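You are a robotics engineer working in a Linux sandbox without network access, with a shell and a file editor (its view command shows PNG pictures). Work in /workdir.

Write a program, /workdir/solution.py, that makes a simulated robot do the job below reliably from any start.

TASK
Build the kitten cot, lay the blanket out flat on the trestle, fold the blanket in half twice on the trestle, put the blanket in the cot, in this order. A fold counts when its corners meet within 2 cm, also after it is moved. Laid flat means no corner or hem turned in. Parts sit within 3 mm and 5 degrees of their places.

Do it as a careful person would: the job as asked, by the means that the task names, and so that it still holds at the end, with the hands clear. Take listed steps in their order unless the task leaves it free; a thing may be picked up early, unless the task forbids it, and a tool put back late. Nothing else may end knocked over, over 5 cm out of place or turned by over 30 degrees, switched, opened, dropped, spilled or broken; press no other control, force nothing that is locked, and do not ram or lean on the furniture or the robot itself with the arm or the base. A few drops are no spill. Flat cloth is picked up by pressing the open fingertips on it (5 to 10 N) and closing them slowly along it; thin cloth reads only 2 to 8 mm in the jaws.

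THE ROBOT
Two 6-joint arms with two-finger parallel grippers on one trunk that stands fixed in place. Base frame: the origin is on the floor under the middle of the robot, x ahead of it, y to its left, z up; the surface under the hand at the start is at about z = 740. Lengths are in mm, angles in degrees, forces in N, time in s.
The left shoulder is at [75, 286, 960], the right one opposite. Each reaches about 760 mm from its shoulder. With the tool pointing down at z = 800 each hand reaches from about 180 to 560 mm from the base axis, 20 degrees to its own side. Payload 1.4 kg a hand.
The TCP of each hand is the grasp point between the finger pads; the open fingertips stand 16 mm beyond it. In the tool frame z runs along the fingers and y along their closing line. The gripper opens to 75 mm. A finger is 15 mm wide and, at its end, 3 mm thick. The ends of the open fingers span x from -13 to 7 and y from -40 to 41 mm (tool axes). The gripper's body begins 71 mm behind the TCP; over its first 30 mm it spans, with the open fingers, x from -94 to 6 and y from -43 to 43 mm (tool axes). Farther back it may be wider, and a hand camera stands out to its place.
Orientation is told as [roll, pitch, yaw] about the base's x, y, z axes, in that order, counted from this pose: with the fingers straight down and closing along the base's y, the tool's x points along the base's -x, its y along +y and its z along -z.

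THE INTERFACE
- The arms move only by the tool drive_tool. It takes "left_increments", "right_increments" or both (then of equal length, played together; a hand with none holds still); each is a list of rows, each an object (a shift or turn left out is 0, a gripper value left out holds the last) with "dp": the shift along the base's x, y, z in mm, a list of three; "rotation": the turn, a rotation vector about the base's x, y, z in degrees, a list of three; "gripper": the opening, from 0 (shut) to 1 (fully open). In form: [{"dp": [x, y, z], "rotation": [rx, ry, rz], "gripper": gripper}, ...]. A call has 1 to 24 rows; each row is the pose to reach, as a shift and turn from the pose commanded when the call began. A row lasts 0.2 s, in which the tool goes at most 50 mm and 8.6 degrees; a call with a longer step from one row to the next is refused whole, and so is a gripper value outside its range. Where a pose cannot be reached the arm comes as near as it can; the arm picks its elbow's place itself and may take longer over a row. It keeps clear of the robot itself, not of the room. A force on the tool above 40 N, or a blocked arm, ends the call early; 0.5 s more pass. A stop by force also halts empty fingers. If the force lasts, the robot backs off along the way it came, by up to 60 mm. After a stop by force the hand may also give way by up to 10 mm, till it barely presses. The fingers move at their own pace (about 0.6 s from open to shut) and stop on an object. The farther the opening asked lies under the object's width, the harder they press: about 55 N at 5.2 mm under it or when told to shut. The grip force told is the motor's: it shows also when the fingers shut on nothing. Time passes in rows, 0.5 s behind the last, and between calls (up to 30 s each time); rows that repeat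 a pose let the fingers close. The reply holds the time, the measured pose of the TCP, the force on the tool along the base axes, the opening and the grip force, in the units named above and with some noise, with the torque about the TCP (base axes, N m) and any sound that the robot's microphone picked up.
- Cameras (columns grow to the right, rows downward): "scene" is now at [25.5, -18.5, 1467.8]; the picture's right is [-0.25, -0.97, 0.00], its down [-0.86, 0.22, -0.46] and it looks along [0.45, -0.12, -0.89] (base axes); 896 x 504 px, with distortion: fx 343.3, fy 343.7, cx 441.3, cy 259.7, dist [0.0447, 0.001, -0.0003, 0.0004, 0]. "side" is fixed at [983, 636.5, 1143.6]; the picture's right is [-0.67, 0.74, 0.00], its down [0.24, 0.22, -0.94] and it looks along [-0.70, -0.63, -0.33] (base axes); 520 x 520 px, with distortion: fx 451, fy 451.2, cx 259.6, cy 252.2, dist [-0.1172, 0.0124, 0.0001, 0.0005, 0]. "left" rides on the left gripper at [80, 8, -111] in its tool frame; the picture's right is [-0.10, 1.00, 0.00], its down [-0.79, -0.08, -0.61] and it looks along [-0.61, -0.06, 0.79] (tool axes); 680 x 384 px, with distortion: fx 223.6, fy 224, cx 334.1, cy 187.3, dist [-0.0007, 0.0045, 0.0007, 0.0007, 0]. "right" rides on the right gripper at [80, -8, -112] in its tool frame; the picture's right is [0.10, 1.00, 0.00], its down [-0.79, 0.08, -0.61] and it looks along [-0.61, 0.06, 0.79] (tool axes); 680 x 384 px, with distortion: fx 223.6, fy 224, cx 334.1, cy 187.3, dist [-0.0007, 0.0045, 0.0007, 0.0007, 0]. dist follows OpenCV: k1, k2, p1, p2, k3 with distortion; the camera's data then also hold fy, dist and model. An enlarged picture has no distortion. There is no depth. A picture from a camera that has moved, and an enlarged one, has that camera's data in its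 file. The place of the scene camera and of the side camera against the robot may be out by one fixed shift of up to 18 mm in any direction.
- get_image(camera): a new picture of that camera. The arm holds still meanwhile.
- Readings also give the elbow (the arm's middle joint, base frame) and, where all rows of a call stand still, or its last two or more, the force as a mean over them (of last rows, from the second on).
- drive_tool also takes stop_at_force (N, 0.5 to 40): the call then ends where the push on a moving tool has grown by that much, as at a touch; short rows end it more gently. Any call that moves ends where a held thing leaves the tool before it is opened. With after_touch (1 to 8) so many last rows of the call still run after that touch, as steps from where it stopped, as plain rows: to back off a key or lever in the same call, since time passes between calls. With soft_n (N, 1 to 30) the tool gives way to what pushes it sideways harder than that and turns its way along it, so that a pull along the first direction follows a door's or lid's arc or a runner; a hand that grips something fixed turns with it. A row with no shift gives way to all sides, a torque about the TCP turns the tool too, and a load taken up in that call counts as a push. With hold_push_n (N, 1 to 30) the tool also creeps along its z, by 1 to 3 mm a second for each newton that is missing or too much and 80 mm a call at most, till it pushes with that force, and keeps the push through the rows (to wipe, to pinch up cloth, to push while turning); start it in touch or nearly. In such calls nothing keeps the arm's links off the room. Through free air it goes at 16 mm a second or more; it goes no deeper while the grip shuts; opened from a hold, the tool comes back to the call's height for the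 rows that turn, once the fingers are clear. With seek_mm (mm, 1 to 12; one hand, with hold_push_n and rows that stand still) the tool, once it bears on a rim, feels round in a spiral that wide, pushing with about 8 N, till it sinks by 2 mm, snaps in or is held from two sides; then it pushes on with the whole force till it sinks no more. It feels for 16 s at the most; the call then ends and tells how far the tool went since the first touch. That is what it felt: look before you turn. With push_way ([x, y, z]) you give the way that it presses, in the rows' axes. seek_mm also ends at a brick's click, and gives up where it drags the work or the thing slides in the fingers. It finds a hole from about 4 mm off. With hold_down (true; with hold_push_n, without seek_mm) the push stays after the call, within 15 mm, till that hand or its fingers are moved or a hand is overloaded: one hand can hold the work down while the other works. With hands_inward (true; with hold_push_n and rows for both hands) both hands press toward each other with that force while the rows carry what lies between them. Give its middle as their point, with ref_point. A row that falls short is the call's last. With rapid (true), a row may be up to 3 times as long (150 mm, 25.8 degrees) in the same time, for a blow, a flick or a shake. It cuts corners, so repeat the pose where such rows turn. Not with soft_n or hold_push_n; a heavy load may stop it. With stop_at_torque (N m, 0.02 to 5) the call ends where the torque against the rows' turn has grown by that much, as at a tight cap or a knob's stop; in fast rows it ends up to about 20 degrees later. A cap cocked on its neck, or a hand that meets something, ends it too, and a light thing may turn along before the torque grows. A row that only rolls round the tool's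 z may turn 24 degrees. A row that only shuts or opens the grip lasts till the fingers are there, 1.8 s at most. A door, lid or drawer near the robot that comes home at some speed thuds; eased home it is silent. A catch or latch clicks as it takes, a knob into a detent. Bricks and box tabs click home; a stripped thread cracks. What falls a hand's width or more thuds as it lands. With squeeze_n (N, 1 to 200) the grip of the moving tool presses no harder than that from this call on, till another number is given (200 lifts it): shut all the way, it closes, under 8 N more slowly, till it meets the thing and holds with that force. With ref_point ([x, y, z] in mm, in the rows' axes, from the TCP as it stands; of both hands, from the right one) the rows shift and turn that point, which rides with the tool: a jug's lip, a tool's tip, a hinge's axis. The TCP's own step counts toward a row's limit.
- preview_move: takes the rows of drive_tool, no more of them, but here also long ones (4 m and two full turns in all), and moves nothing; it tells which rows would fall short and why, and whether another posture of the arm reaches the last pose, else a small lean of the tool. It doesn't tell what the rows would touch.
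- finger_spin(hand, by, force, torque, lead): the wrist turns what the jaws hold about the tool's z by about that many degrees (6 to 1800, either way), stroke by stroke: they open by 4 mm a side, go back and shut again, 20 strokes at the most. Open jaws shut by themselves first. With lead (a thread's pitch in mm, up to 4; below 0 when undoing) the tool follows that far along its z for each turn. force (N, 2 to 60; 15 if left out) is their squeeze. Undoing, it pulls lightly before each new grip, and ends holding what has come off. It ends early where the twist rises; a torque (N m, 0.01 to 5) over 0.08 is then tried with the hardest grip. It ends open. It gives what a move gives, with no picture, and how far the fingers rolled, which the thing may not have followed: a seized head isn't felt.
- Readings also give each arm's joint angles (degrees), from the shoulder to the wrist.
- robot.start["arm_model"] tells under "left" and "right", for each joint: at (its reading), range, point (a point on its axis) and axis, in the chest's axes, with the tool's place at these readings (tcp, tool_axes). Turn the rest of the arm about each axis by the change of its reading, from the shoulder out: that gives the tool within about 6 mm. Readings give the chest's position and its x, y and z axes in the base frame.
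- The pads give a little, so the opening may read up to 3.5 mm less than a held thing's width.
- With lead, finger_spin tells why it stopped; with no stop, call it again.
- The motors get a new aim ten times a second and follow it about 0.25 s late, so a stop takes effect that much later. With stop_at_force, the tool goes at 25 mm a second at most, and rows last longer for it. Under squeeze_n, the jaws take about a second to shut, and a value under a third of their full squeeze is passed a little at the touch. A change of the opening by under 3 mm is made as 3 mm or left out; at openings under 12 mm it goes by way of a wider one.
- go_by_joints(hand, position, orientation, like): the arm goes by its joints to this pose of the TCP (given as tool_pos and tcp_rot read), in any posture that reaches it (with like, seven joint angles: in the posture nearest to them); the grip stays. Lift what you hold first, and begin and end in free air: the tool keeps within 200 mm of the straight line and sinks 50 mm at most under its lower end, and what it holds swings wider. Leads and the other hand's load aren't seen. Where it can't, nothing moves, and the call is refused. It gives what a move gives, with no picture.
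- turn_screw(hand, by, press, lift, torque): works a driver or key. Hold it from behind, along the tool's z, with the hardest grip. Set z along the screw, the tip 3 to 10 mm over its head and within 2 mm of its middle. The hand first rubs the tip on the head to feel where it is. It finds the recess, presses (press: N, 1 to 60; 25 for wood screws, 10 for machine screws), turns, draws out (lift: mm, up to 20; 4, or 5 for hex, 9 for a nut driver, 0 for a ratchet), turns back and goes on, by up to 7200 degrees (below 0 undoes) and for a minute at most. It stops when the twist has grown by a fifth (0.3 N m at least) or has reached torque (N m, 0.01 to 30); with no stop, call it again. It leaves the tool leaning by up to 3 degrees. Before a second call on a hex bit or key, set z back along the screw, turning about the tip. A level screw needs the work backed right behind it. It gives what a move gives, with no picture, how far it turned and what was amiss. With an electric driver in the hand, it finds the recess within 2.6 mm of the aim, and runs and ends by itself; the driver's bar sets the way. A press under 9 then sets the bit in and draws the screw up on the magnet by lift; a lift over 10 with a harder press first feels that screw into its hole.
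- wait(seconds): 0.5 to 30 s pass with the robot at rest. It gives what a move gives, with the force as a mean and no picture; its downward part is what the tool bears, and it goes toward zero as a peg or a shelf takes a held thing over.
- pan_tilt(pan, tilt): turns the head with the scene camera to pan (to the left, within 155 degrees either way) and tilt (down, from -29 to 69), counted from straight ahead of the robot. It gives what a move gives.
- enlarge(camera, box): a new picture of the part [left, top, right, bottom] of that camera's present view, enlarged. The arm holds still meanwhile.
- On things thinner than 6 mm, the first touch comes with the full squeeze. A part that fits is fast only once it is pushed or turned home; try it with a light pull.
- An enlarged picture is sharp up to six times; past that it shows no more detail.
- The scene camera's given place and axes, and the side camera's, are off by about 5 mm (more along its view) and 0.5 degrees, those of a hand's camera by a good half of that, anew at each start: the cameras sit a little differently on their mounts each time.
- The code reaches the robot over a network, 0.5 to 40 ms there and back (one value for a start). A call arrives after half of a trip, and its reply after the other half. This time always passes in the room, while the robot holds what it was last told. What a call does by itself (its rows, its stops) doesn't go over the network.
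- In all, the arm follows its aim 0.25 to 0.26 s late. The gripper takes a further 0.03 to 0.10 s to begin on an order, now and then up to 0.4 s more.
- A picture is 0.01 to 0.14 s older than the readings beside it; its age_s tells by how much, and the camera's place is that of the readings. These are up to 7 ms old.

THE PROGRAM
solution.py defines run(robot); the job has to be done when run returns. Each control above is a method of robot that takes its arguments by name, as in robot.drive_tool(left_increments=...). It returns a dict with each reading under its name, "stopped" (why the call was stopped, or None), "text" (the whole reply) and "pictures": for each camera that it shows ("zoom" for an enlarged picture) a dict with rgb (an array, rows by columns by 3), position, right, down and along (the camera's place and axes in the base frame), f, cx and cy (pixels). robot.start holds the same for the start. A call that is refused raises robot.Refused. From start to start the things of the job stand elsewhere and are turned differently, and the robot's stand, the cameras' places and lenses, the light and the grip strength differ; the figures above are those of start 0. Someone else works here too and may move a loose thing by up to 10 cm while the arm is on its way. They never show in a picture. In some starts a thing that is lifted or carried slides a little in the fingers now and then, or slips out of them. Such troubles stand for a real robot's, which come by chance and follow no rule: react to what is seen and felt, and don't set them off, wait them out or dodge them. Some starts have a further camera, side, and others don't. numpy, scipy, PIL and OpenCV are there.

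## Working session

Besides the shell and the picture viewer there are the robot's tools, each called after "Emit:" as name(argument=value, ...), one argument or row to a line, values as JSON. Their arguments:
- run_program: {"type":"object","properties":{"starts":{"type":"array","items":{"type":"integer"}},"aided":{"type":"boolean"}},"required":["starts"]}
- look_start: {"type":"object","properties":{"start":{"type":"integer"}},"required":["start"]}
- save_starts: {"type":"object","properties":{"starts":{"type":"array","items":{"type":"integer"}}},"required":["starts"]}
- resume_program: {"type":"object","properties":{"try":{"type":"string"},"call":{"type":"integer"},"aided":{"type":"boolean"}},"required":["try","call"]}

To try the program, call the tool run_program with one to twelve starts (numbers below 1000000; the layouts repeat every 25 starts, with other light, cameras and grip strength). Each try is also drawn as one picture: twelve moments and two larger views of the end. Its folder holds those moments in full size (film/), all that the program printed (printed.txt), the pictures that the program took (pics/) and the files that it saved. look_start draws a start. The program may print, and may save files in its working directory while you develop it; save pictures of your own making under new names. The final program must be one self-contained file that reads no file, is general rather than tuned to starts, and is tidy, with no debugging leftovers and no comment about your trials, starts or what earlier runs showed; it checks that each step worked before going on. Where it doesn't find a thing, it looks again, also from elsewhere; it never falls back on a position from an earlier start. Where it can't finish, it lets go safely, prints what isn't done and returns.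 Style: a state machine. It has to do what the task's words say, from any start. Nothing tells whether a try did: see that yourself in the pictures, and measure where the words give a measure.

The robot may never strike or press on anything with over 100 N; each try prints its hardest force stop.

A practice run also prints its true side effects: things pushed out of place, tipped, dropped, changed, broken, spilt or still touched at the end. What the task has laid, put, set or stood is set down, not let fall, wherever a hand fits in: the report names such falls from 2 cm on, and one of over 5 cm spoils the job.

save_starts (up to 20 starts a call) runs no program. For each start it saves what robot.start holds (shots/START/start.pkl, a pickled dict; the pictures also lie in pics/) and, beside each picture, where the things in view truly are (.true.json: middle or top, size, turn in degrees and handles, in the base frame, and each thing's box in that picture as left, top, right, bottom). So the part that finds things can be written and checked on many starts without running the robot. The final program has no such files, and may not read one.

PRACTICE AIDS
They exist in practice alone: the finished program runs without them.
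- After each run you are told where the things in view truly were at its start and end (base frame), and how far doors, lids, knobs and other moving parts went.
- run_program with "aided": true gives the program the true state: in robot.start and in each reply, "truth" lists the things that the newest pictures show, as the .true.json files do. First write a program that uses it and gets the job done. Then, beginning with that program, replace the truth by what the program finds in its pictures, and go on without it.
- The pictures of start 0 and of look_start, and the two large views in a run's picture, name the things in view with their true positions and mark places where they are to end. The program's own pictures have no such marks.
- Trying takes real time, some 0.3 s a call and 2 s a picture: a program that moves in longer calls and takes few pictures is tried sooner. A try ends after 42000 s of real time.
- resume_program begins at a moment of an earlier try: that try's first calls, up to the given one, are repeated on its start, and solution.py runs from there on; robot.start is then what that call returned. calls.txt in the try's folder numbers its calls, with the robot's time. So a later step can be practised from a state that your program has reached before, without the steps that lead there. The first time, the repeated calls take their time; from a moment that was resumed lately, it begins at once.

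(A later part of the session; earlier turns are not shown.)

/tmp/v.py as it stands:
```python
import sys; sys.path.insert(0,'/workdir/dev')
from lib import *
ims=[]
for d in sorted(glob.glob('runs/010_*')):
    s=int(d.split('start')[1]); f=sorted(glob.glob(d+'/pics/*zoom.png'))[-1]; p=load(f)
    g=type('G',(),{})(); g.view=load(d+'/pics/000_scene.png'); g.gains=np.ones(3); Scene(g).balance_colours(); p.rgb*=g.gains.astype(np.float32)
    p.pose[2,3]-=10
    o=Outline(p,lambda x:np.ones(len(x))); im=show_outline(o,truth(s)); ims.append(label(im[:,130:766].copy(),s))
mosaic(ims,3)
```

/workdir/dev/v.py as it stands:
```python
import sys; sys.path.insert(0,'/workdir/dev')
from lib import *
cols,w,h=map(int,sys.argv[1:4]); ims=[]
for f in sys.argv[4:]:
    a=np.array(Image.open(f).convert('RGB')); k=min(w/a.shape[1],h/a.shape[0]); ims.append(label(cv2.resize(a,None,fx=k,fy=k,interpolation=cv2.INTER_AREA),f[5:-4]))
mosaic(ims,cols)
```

View /tmp/m.png

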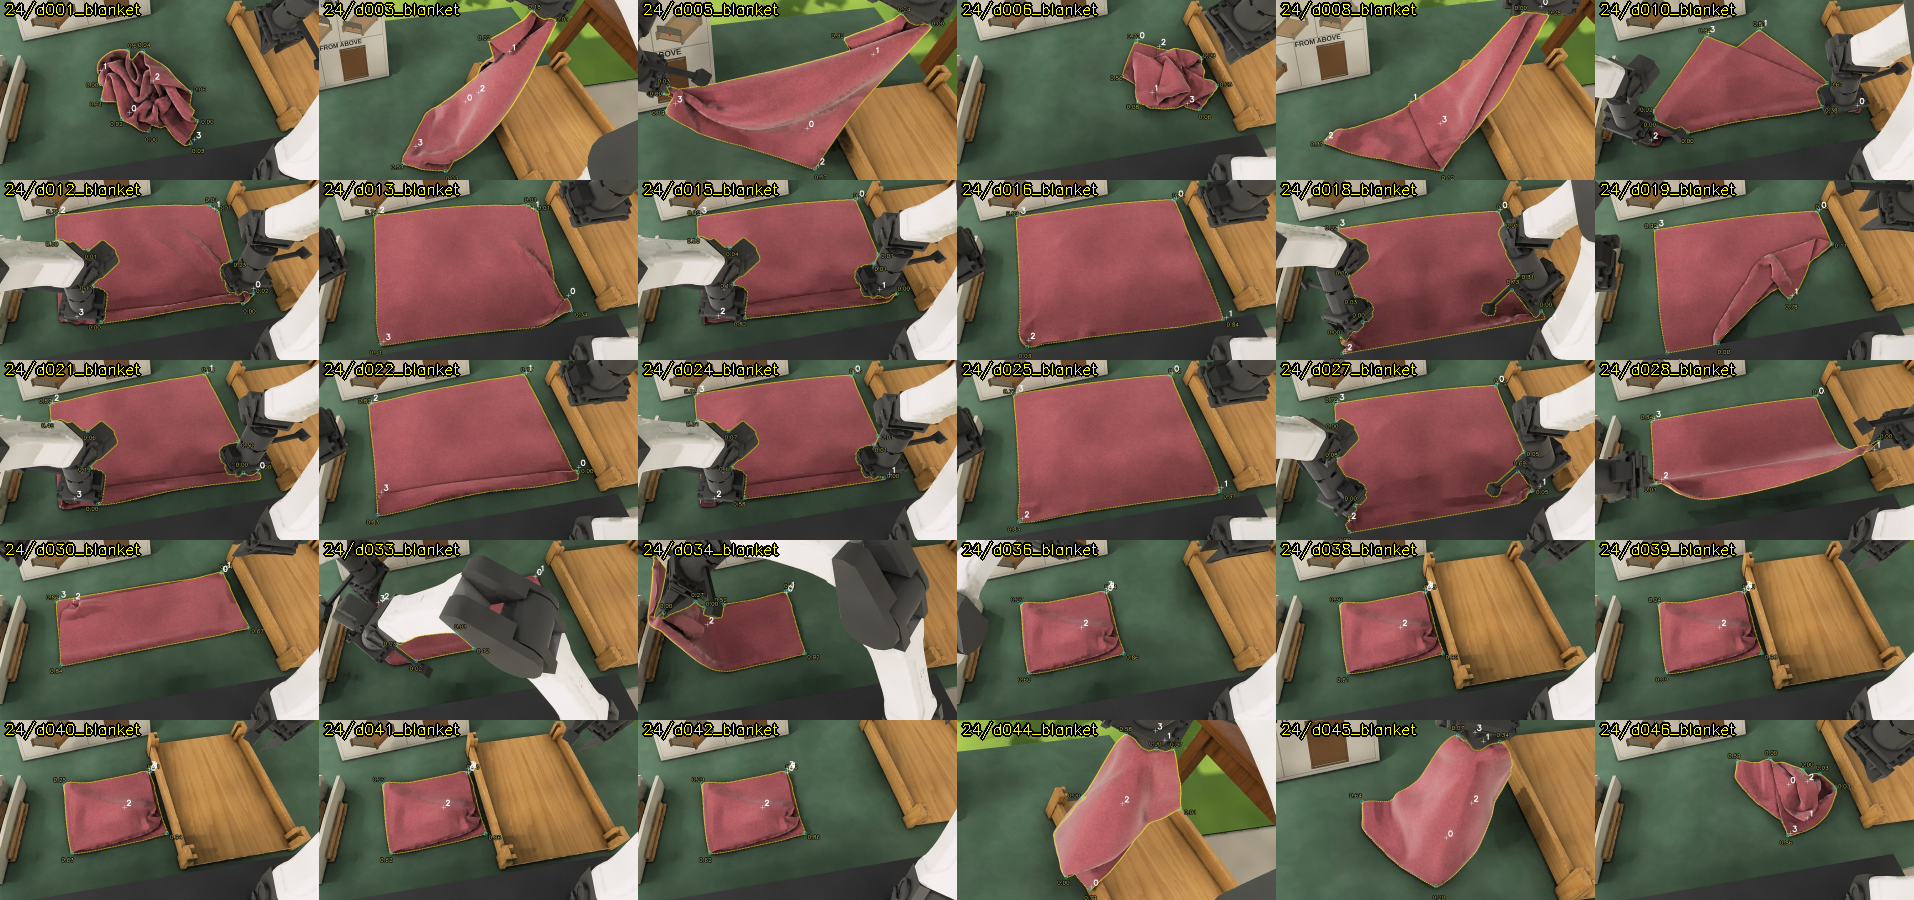

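```bash
cd /workdir && grep -n "def \|^class " src/g_build.py; sed -n '/    def free_for_cot/,/    def bring_within_reach/p' src/g_build.py; sed -n '/^def astray/,/^class/p' src/g_build.py; sed -n '/    def boxes/,/    def balance/p' src/e_survey.py;  grep -v "^checkpoint\|follow\|flap\|zoom" runs/125_start24/log.txt | cut -c1-200 | sed -n '126,160p'
```

```text
12:def plate_grasps(xs, zs, tilts):
21:def on_board(name, points):
27:def board_points(name, step):
32:def board_grasps(name):
41:def strain(rig, hand, poses, boxes, opening=JAWS, margin=2.0):
50:def insecurity(name, grasps, ups=EZ):
57:def grasp_costs(rig, hand, name, place, grasps, lift, boxes):
66:def astray(poses, place, marks=FEET):
71:def drags(rng, count, longest):
80:def nudge(leaflet, table):
87:def tilted(end, push, low, high, sway=(0, 0)):
93:def crowding(first, second):
99:def draw_lots(rng, costs, count):
104:class Builder:
107:    def __init__(self, rig, scene):
113:    def approach(self, hand, pose, opening=JAWS):
116:    def take(self, hand, pose, thickness=9.5):
129:    def release(self, hand):
136:    def free_for_cot(self, poses, margin):
145:    def steer_cot(self, goal, tolerance):
147:        def way_left(cot):
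158:    def drag_cot(self, cost_of, count, longest=100):
196:    def slide_rack(self, goals):
213:    def nudge_leaflet(self):
233:    def seat_costs(self, name, hand, cot, grasps):
237:    def bring_within_reach(self, name):
238:        def reach(cot):
251:    def meeting_costs(self, name, places, grips):
273:    def meeting(self, name, hand, grips, costs):
291:    def hold(self, name, hand, grip):
296:    def watch(self, name, lookout=None):
308:    def fetch(self, name):
333:    def can_insert(self, name):
336:    def pass_on(self, name):
355:    def feet(self, name):
360:    def post_lookout(self, name):
389:    def bring(self, name, poses, **options):
393:    def line_up(self, name, end, push, low, high):
404:    def slide_in(self, name):
437:    def insert(self, name):
450:    def check_seat(self, name):
464:    def back_off(self):
477:    def put_back(self, name):
    def free_for_cot(self, poses, margin):
        """Which poses have the cot on the trestle and clear of the other things."""
        scene = self.scene
        around = scene.boxes("cot", "table", *scene.seated)
        rim = np.concatenate([COT_RIM] + [apply(SEATS[name], part[::2]) for name in scene.seated for part in BOARDS[name]])
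        brink = np.clip(astray(poses, scene.cot) / 4, 12, 36)[..., None, None]
        return (scene.on_table(apply(poses, FEET), brink).all(-1)
                & (around.distance(apply(poses, rim)).min(-1) > min(around.distance(apply(scene.cot, rim)).min(), margin)))

    def steer_cot(self, goal, tolerance):
        """Slides the cot to a pose in as many pulls as it takes; a pull turns it by about a degree in 5 mm at most."""
        def way_left(cot):
            far, turned = norm(cot[:2, 3] - goal[:2, 3]), 5 * abs(wrap(heading(cot[:3, 0]) - heading(goal[:3, 0])))
            return max(far, turned) + 0.3 * min(far, turned)

        for pulls in range(7):
            trace("astray", astray(self.scene.cot, goal))
            if astray(self.scene.cot, goal) < tolerance + 3 * pulls:
                return
            self.drag_cot(lambda cot: way_left(cot) / 20, 8000, min(1.3 * way_left(self.scene.cot), 260))
        raise Trouble("the cot does not go where it is to be")

    def drag_cot(self, cost_of, count, longest=100):
        """Slides the cot by a rail to the pose of least cost that one pull can bring it to."""
        rig, scene = self.rig, self.scene
        holds, slides = drags(self.rng, count, longest)
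        fits = self.free_for_cot(scene.cot @ slides[:, 1:], 8).all(1) & (scene.body.distance(apply(scene.cot, holds)) > 85)
        if self.spared is not None:
            fits &= norm(holds - self.spared) > 150
        holds, slides, best = holds[fits], slides[fits], (np.inf, None, None)
        costs = np.array([cost_of(end) for end in scene.cot @ slides[:, -1]])
        for i, hand in itertools.product(np.argsort(costs)[:600], set(HANDS) - {self.holder}):
            if costs[i] >= best[0]:
                break
            grasps = frame(turn(EZ, 90), holds[i]) @ plate_grasps([0], [0], range(-60, 61, 10))
            poses = scene.cot @ slides[i][:, None] @ grasps
            digging = poses[0, :, :3, 2] @ unit(poses[-1, 0, :3, 3] - poses[0, 0, :3, 3])
            strains = (strain(rig, hand, poses[0], scene.boxes("blanket"), margin=0)
                       + strain(rig, hand, np.r_[poses, poses @ STAND_OFF], scene.boxes("cot", "blanket", *scene.seated)).max(0)
                       + (1 + grasps[:, 2, 2]) + 20 * np.maximum(digging, 0) ** 2)
            if costs[i] + 0.3 * strains.min() < best[0]:
                best = costs[i] + 0.3 * strains.min(), hand, poses[:, np.argmin(strains)]
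        cost, hand, poses = best
        if not np.isfinite(cost):
            raise Trouble("the cot can't be brought within reach")
        goal = poses[-1] @ inverse(poses[0]) @ scene.cot
        trace("drag", hand, cost, poses[0, :3, 3], poses[0, :3, 2], "to", goal[:3, 3], heading(goal[:3, 0]))
        scene.make_way(hand, poses)
        self.approach(hand, poses[0])
        before = scene.cot
        scene.find_cot()
        if apart(before, scene.cot)[0] < 5 and self.take(hand, poses[0]):
            try:
                rig.move({hand: poses[1:]}, pace=0.25)
                rig.settle([hand], 4, 2)
            finally:
                scene.expect_cot(poses[np.argmin(norm(tip(poses) - tip(rig.pose(hand))))] @ inverse(poses[0]) @ scene.cot)
            self.release(hand)
        scene.find_cot()

    def slide_rack(self, goals):
        """Slides the empty rack, by a pair of its ribs, to the first of some poses that is within reach."""
        rig, scene = self.rig, self.scene
        for goal, hand in itertools.product(goals, HANDS):
            poses = np.array([scene.rack, goal])[:, None] @ RIB_GRASPS
            strains = strain(rig, hand, np.r_[poses, poses @ STAND_OFF], scene.boxes("rack", "blanket", *BOARDS), 50).max(0) + RIB_GRASPS[:, 2, 2]
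            if strains.min() < 2:
                trace("slide rack", hand, goal[:3, 3], heading(goal[:3, 0]))
                scene.make_way(hand, poses[:, np.argmin(strains)])
                self.approach(hand, poses[0, np.argmin(strains)], RIBS + 20)
                if self.take(hand, poses[0, np.argmin(strains)], RIBS):
                    rig.move({hand: poses[1, np.argmin(strains)]}, pace=0.4)
                    scene.rack = goal
                    self.release(hand)
                return scene.find_empty_rack()
        raise Trouble("the rack is out of reach")

    def nudge_leaflet(self):
        """Pushes the leaflet back by its foot, if a hand reaches it."""
        rig, scene = self.rig, self.scene
        at, goal = nudge(scene.leaflet, scene.table)
        points = [*apply(scene.leaflet, [(at, -25, 100), (at, -15, 32)]), *apply(goal, [(at, 10, 32), (at, -40, 100)])]
        stations, boxes = [Station(point, 0, care=(0, 0.2, 0.2), margin=2, give=0) for point in points], scene.boxes("leaflet", "blanket")
        _, paths, _ = min((plan_paths(rig, {hand: stations}, boxes) for hand in HANDS), key=lambda plan: plan[0])
        for hand, path in paths.items():
            trace("nudge", hand, at, scene.leaflet[:3, 3], goal[:3, 3], heading(goal[:3, 0]))
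            scene.make_way(hand, path)
            rig.travel({hand: path[0]}, scene.boxes(), {hand: 0}, more=True)
            rig.move({hand: path[1]})
            rig.settle([hand], 4, 1)
            scene.leaflet = goal
            rig.move({hand: path[2]}, pace=0.15, more=True)
            rig.move({hand: path[3]})
            scene.rest(which=2)
            rig.look()
            scene.find_leaflet()

    def seat_costs(self, name, hand, cot, grasps):
        boxes = self.scene.boxes("cot", name, *self.scene.seated) + Boxes((cot, part) for part in COT_BOXES)
        return grasp_costs(self.rig, hand, name, cot @ SEATS[name], grasps, ENTRY + 14, boxes)

    def bring_within_reach(self, name):
def astray(poses, place, marks=FEET):
    """How far any of a thing's marks is from where it would be in a place."""
    return norm(apply(poses, marks) - apply(place, marks)).max(-1)


def drags(rng, count, longest):
    """Random pulls on the cot's rails: where each takes hold, and the cot's poses as it slides."""
    holds = np.c_[rng.choice([-141.5, 141.5], count), np.clip(rng.uniform(-200, 200, count), -130, 130), np.full(count, 50)]
    pulls = about(2, rng.uniform(0, 2 * np.pi, count))[..., 0] * longest / 4 * np.sqrt(rng.random((count, 1)))
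    angles = np.cross(holds, pulls)[:, 2] / 195 ** 2
    step = frame(about(2, angles / 2)) @ frame(about(2, angles / 2), pulls)
    return holds, np.stack([np.linalg.matrix_power(step, k) for k in range(5)], 1)


def nudge(leaflet, table):
    """Where along its foot the leaflet is pushed to set it back a little and square it up, and its pose then."""
    far, gyration = 35.0, 225.0
    at = np.clip(-leaflet[:3, 0] @ table[:3, 0] * gyration ** 2 / far, -170, 170)
    return at, leaflet @ frame(about(2, at * far / gyration ** 2), (0, 80 + far, 0)) @ shift(-80 * EY)


def tilted(end, push, low, high, sway=(0, 0)):
    """A board's pose from its seat: pushed toward one end; that end and the other so high over the posts and so far aside."""
    slopes = np.degrees(end * np.array([0, high - low, sway[0] - sway[1]]) / BOARD_HALF / 2)
    return frame(turn(slopes), (end * push, np.mean(sway), ENTRY + (low + high) / 2))


def crowding(first, second):
    """How much two hands on one board are in each other's way."""
    balls = hand_balls(JAWS)
    return (np.maximum(40 - between(*((apply(grips, balls[:, :3]), balls[:, 3]) for grips in (first, second))), 0) / 12) ** 2


def draw_lots(rng, costs, count):
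    weights = np.exp(costs.min() - costs)
    return rng.choice(len(costs), count, p=weights / weights.sum())


class Builder:
    def boxes(self, *left_out):
        items = [(pose, np.concatenate(BOARDS[name])) for name, pose in self.boards.items() if name not in left_out]
        if self.cot is not None and "cot" not in left_out:
            items += [(self.cot, part) for part in COT_BOXES]
        if self.heap is not None and "blanket" not in left_out:
            items.append(self.heap)
        if self.rack is not None and "rack" not in left_out:
            items.append((self.rack, RACK))
        if self.leaflet is not None and "leaflet" not in left_out:
            items.append((self.leaflet @ frame(turn(EX, -26.6)), block((-210, 210), (0, 110), (0, 297))))
        return self.body + Boxes(items + ([] if "table" in left_out else TABLE_TOP.items))

    def room(self, points, **moved):
        """How far points on the trestle are from the things that stand on it, some of which may be thought of as moved."""
        things = ((moved.get(name, getattr(self, name)), part) for name, part in (("cot", COT_RIM), ("rack", RACK), ("leaflet", LEAFLET[0])))
        return Boxes((pose, np.r_[part - 500 * EZ, part + 500 * EZ]) for pose, part in things if pose is not None).distance(points)

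    def rest(self, hands=HANDS, which=0):
        self.rig.travel({hand: rest_pose(hand, which) for hand in hands}, self.boxes())

    def step_aside(self, hands, points):
        """Moves arms as little as it takes for the head camera to see the points."""
        rig, goals = self.rig, {}
        for hand in hands:
            if sight(rig.view.eye, points, rig.balls(hand)).min() > 12:
                continue
            now = rig.posture(hand)
            joints = np.array([(SIDE[hand] * swing, *bends, 0, np.clip(now[5] + SIDE[hand] * swing - now[0], -100, 100))
                               for swing in range(-40, 146, 5)
                               for bends in ((-12, 110, 70), (10, 95, 65), (35, 60, 70), (60, 30, 60))], float)
            balls = arm_balls(hand, joints)
            costs = (np.abs(joints - now).max(1) + 6 * np.maximum(15 - sight(rig.view.eye, points, balls).min(1), 0)
                     + 1e3 * (np.minimum(clearance(balls, self.boxes()), between(balls, rig.balls(OTHER[hand]))) < 35))
            goals[hand] = tool_pose(hand, joints[np.argmin(costs)])
        if goals:
            rig.travel(goals, self.boxes())

    def make_way(self, hand, poses):
        """Takes the other arm out of the way of a hand that is to go to these poses."""
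        rig = self.rig
        balls = arm_balls(hand, solve_arm(hand, np.asarray(poses))[0], load=rig.load[hand])
        for which in (2, 0):
            if between(balls, rig.balls(OTHER[hand])).min() < 80:
                self.rest([OTHER[hand]], which)

    def close_up(self, subjects, points, camera="scene"):
        """A close-up of some things, in which the robot and the other boards count as hidden."""
        rig = self.rig
        picture = rig.close_up(points, 8, camera)
        solids = [apply(pose, part * (1.02, 1.6, 1.03)) for name, pose in self.boards.items() if name not in subjects
                  for part in BOARDS[name]]
        for hand in HANDS:
            if "cot" in subjects and len(rig.load[hand]):
                solids.append(apply(rig.pose(hand), rig.load[hand][:, None, :3] + block(*[(-8, 8)] * 3)).reshape(-1, 3))
            picture.hidden |= shade(picture, arm_balls(hand, rig.joints(hand), rig.gap(hand)), 3 if hand == camera else 9)
        picture.hidden |= fill(picture, solids + ([] if camera in HANDS else [BEAM + 3 * EX]))
        return picture

    def view_from(self, hand, name, pose):
        """Views of a board over the cot by a hand's camera, whose place is taken from the cot."""
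        solids = [apply(pose, part) for part in BOARDS[name]]
        picture = self.close_up([name], np.concatenate([apply(self.cot, COT_RIM), *solids]), hand)
        seen, support = fit_shape([(picture, wooden(picture), COT)], self.cot, (25, 8), (1, 6), solids, 1.0)
        trace("view", support, (inverse(self.cot) @ seen)[:3, 3], turn_vector((inverse(self.cot) @ seen)[:3, :3]))
        if support < 0.5:
            return []
        picture.pose = self.cot @ inverse(seen) @ picture.pose
        face = [part[part[:, 1] * apply(inverse(pose), picture.eye)[1] > 0] for part in BOARDS[name]]
        return [(picture, looks(picture), parts) for parts in (face, BOARDS[name])]

    def see_board(self, name, guess, loose, lookout=None):
        """The pose of a board near a guess, or None; a second view may come from the lookout hand."""
        picture = self.close_up([name], apply(guess, np.concatenate(BOARDS[name])))
        picture.hidden |= fill(picture, [apply(pose, solid) for pose, solid in ((self.rack, RACK), (self.leaflet, LEAFLET[0]))
                                         if pose is not None])
        views = [(picture, colourless(picture), BOARDS[name])] + (self.view_from(lookout, name, guess) if lookout else [])
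        sides = [apply(self.cot, part) for part in COT_BOXES[1:]]
        for picture, _, _ in views:
            picture.hidden |= fill(picture, [side for side in sides if apply(inverse(guess), side)[:, 2].max() > 0
                                             and guess[2, 3] < TABLE_Z + POST_TOP + 25])
        pose, support = fit_shape(views, guess, (24, 6), loose, swelling=1.0)
        trace("board", name, support, (inverse(guess) @ pose)[:3, 3], turn_vector((inverse(guess) @ pose)[:3, :3]), board=name, pose=inverse(self.cot) @ pose, show=(picture, BOARDS[name], pose))
        return pose if support > (0.7 if len(views) > 1 else 0.55) else None

    def balance_colours(self):
[239 t=490.5 r=1747] took right 11.80 [ 1.  -0.7  1. ] 
[243 t=494.3 r=1753] cot [ 378.4 -348.9  740. ] -93.99 0.94 
[243 t=494.3 r=1753] astray 630.72 
[243 t=494.3 r=1754] drag right 31.43 [ 334. -204.  790.] [ 0.2 -0.  -1. ] to [ 376.8 -349.4  740. ] -93.60 
[245 t=497.4 r=1757] cot [ 378.2 -348.9  740. ] -94.03 0.99 
[248 t=501.2 r=1760] took right 11.80 [ 1.  -1.9  1.2] 
[251 t=503.9 r=1764] cot [ 378.2 -348.4  740.1] -94.10 0.98 
[251 t=503.9 r=1764] astray 629.90 
[251 t=503.9 r=1765] drag right 31.38 [ 273.  -482.8  790.1] [-0.2  0.  -1. ] to [ 390.8 -345.9  740.1] -91.90 
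[253 t=506.8 r=1768] cot [ 378.4 -348.3  740.1] -94.06 0.96 
[256 t=510.7 r=1772] took right 11.80 [ 1.  -1.1  0.5] 
[261 t=515.7 r=1782] cot [ 386.2 -344.7  740.1] -92.27 0.97 
[261 t=515.7 r=1782] astray 631.99 
[261 t=515.7 r=1783] drag right 31.29 [ 509.4 -207.9  790.1] [ 0.2 -0.  -1. ] to [ 386.  -344.6  740.1] -92.22 
[263 t=519.1 r=1786] cot [ 386.2 -344.2  740.1] -92.23 0.98 
[267 t=523.7 r=1790] took right 11.80 [ 1.1 -2.5 -0.3] 
[270 t=526.3 r=1794] cot [ 386.4 -342.6  740.1] -91.96 0.98 
[270 t=526.3 r=1794] astray 630.92 
[270 t=526.3 r=1795] drag right 31.23 [ 390.1 -201.2  790.1] [-0. -0. -1.] to [ 386.8 -343.1  740.1] -92.05 
[272 t=528.7 r=1797] cot [ 386.3 -342.5  740.1] -91.92 0.97 
[275 t=532.6 r=1801] took right 11.80 [ 0.8 -1.1  2.2] 
[278 t=535.2 r=1805] cot [ 386.4 -341.6  740.1] -91.97 0.98 
[278 t=535.2 r=1805] astray 629.83 
[278 t=535.2 r=1806] drag right 31.20 [ 251.6 -478.5  790.1] [-0.2  0.  -1. ] to [ 391.9 -340.8  740.1] -90.99 
[280 t=538.4 r=1809] cot [ 386.4 -342.1  740.1] -92.04 0.95 
[283 t=542.4 r=1814] took right 11.80 [ 0.5 -1.4  0.6] 
[287 t=546.0 r=1821] cot [ 388.9 -340.7  740.1] -91.66 0.95 
Could not draw the cot up to the blanket: the cot does not go where it is to be.
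TROUBLE the cot does not go where it is to be [('draw_cot_near', 183), ('steer_cot', 156)]
[289 t=549.9 r=1824] STATE DRAW_COT_NEAR 
[290 t=549.9 r=1825] cot [ 388.8 -340.8  740.2] -91.64 0.94 
[290 t=549.9 r=1825] astray 24.05 
[290 t=549.9 r=1826] drag right 0.18 [ 498.  -202.4  790.1] [ 0.2 -0.  -1. ] to [ 374.4 -346.6  740.2] -89.50 
[292 t=553.6 r=1829] cot [ 388.9 -340.2  740.2] -91.61 0.97 
[295 t=557.6 r=1833] took right 11.80 [ 0.9 -1.3  1.3] 
```

```bash
cd /workdir && sed -n '41,49p;360,388p' src/g_build.py; sed -n '/^class Picture/,/^def /p' src/a_base.py src/b_shapes.py; sed -n '/^def colour_masks/,/^def /p' src/*.py; rm -f /tmp/m.png; python3 dev/v.py 2 680 384 start0/pics/000_right.png runs/125_start10/d025_taken.jpg
```

```text
def strain(rig, hand, poses, boxes, opening=JAWS, margin=2.0):
    """How near tool poses are to the arm's limits and to obstacles; infinite where they can't be taken."""
    joints, slack = rig.solve(hand, poses)
    costs, fits = np.full(slack.shape, np.inf), slack > 3
    room = clearance(arm_balls(hand, joints[fits], opening), boxes) - margin
    costs[fits] = np.where(room > 0, (np.maximum(14 - slack[fits], 0) / 6) ** 2 + (np.maximum(10 - room, 0) / 8) ** 2, np.inf)
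    return costs


    def post_lookout(self, name):
        """Puts the free hand where its camera sees the foot of the held board and both posts."""
        rig, scene, hand = self.rig, self.scene, OTHER[self.holder]
        seat, view = scene.cot @ SEATS[name], rig.hand_views[hand]
        marks = apply(seat, FOOT_MARKS * (1, 1, 2) + ENTRY * EZ)
        fingers = hand_balls(75.0)[len(HAND_BALLS):]
        open_view = (~shade(view, (fingers[:, :3], fingers[:, 3]), 4)).view(np.uint8)
        joints = self.rng.uniform((-45, -10, 25, -70, -70, -100), (45, 85, 140, 75, 70, 100), (60000, 6))
        joints[:, 0] += heading(seat[:3, 3] - ARM_BASE[hand])
        tools = tool_pose(hand, joints)
        eyes = apply(tools, [view.eye])
        ways = unit(apply(inverse(seat), eyes[:, 0]) - ENTRY * EZ)
        pixels = view.pixels((marks - tools[:, None, :3, 3]) @ tools[:, :3, :3])
        costs = (norm(eyes[:, 0] - seat[:3, 3]) / 250 + 12 * np.maximum(0.65 - np.abs(ways[:, 1]), 0) ** 2
                 + 10 * (ways[:, 2] - 0.38) ** 2 + 20 * (tools[:, 2, 3] < TABLE_Z + 90)
                 + 20 * ~view.shows(pixels, 60).all(1) + 12 * (1 - sample(open_view, pixels).mean(1))
                 + 2 * (norm(eyes[:, 0] - apply(rig.goal[hand], view.eye)) < 70))
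        fits = np.argsort(costs)[:800]
        joints, eyes, costs = joints[fits], eyes[fits], costs[fits]
        own = arm_balls(hand, joints)
        room, seen = clearance(own, scene.boxes()), sight(eyes, marks, own)
        for height in (0, ENTRY + 25):
            posture = solve_arm(self.holder, seat @ shift(height * EZ) @ self.grip)[0]
            room = np.minimum(room, between(own, arm_balls(self.holder, posture, JAWS, rig.load[self.holder])) - 25)
            seen = np.minimum(seen, sight(eyes, marks, arm_balls(self.holder, posture, 9)))
        costs += (np.maximum(50 - room, 0) / 12) ** 2 + 6 * (seen < 6).mean(1)
        trace("lookout", costs.min(), apply(inverse(seat), eyes[np.argmin(costs), 0]), room[np.argmin(costs)], seen[np.argmin(costs)].min())
        rig.travel({hand: tool_pose(hand, joints[np.argmin(costs)])}, scene.boxes(), {hand: 75})

class Picture:
    """A picture with its camera: maps between pixels and the base frame."""

    def __init__(self, data, gains=(1.0, 1.0, 1.0), correction=np.eye(4)):
        self.rgb = np.asarray(data["rgb"], np.float32) * np.float32(gains)
        axes = Rotation.from_matrix(np.array([data["right"], data["down"], data["along"]]).T)
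        self.pose = correction @ frame(axes.as_matrix(), data["position"])
        self.focal = np.array([data["f"], data.get("fy", data["f"])], float)
        self.middle = np.array([data["cx"], data["cy"]], float)
        self.lens = np.array(data.get("dist", np.zeros(5)), float)
        self.size = np.array(self.rgb.shape[1::-1])
        self.hidden = np.zeros(self.rgb.shape[:2], bool)

    @property
    def eye(self):
        return self.pose[:3, 3]

    def _distort(self, p):
        k1, k2, p1, p2, k3 = self.lens
        x, y = p[..., 0], p[..., 1]
        r2 = x * x + y * y
        gain = 1 + r2 * (k1 + r2 * (k2 + r2 * k3))
        return np.stack([x * gain + 2 * p1 * x * y + p2 * (r2 + 2 * x * x),
                         y * gain + 2 * p2 * x * y + p1 * (r2 + 2 * y * y)], -1)

    def pixels(self, points):
        local = (np.asarray(points, float) - self.eye) @ self.pose[:3, :3]
        flat = local[..., :2] / np.maximum(local[..., 2], 0.2 * norm(local[..., :2]) + 1e-6)[..., None]
        return (self._distort(flat) if self.lens.any() else flat) * self.focal + self.middle

    def rays(self, pixels):
        seen = flat = (np.asarray(pixels, float) - self.middle) / self.focal
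        for _ in range(8 if self.lens.any() else 0):
            flat = flat + 0.9 * (seen - self._distort(flat))
        return unit(np.concatenate([flat, np.ones(flat.shape[:-1] + (1,))], -1) @ self.pose[:3, :3].T)

    def on_level(self, pixels, z):
        rays = self.rays(pixels)
        return self.eye + rays * ((z - self.eye[2]) / np.minimum(rays[..., 2], -1e-3))[..., None]

    def raised(self, points, z):
        """The points at a height that look the same as the given ones."""
        return self.on_level(self.pixels(points), z)

    def shows(self, pixels, margin=0):
        return np.all((pixels >= margin) & (pixels <= self.size - 1 - margin), -1)


def sample(image, pixels):
def colour_masks(picture):
    red, blue = tints(picture.rgb)
    light = cv2.GaussianBlur(picture.rgb[..., 1], (0, 0), 0.8)
    green = (red < -0.11) & (blue > -0.42) & (blue < -0.04)
    level = np.median(light[green]) if green.any() else 100.0
    return {"green": green, "lawn": (red < 0) & (blue < -0.45),
            "wood": (red > 0.13) & (red < 0.5) & (blue < -0.3),
            "cloth": (red > 0.17) & (blue > -0.14) & (red + blue > 0.17),
            "white": (np.abs(red - 0.02) < 0.11) & (blue > -0.26) & (light > min(1.05 * level, 150))}


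def largest(mask, share=1.0):
```

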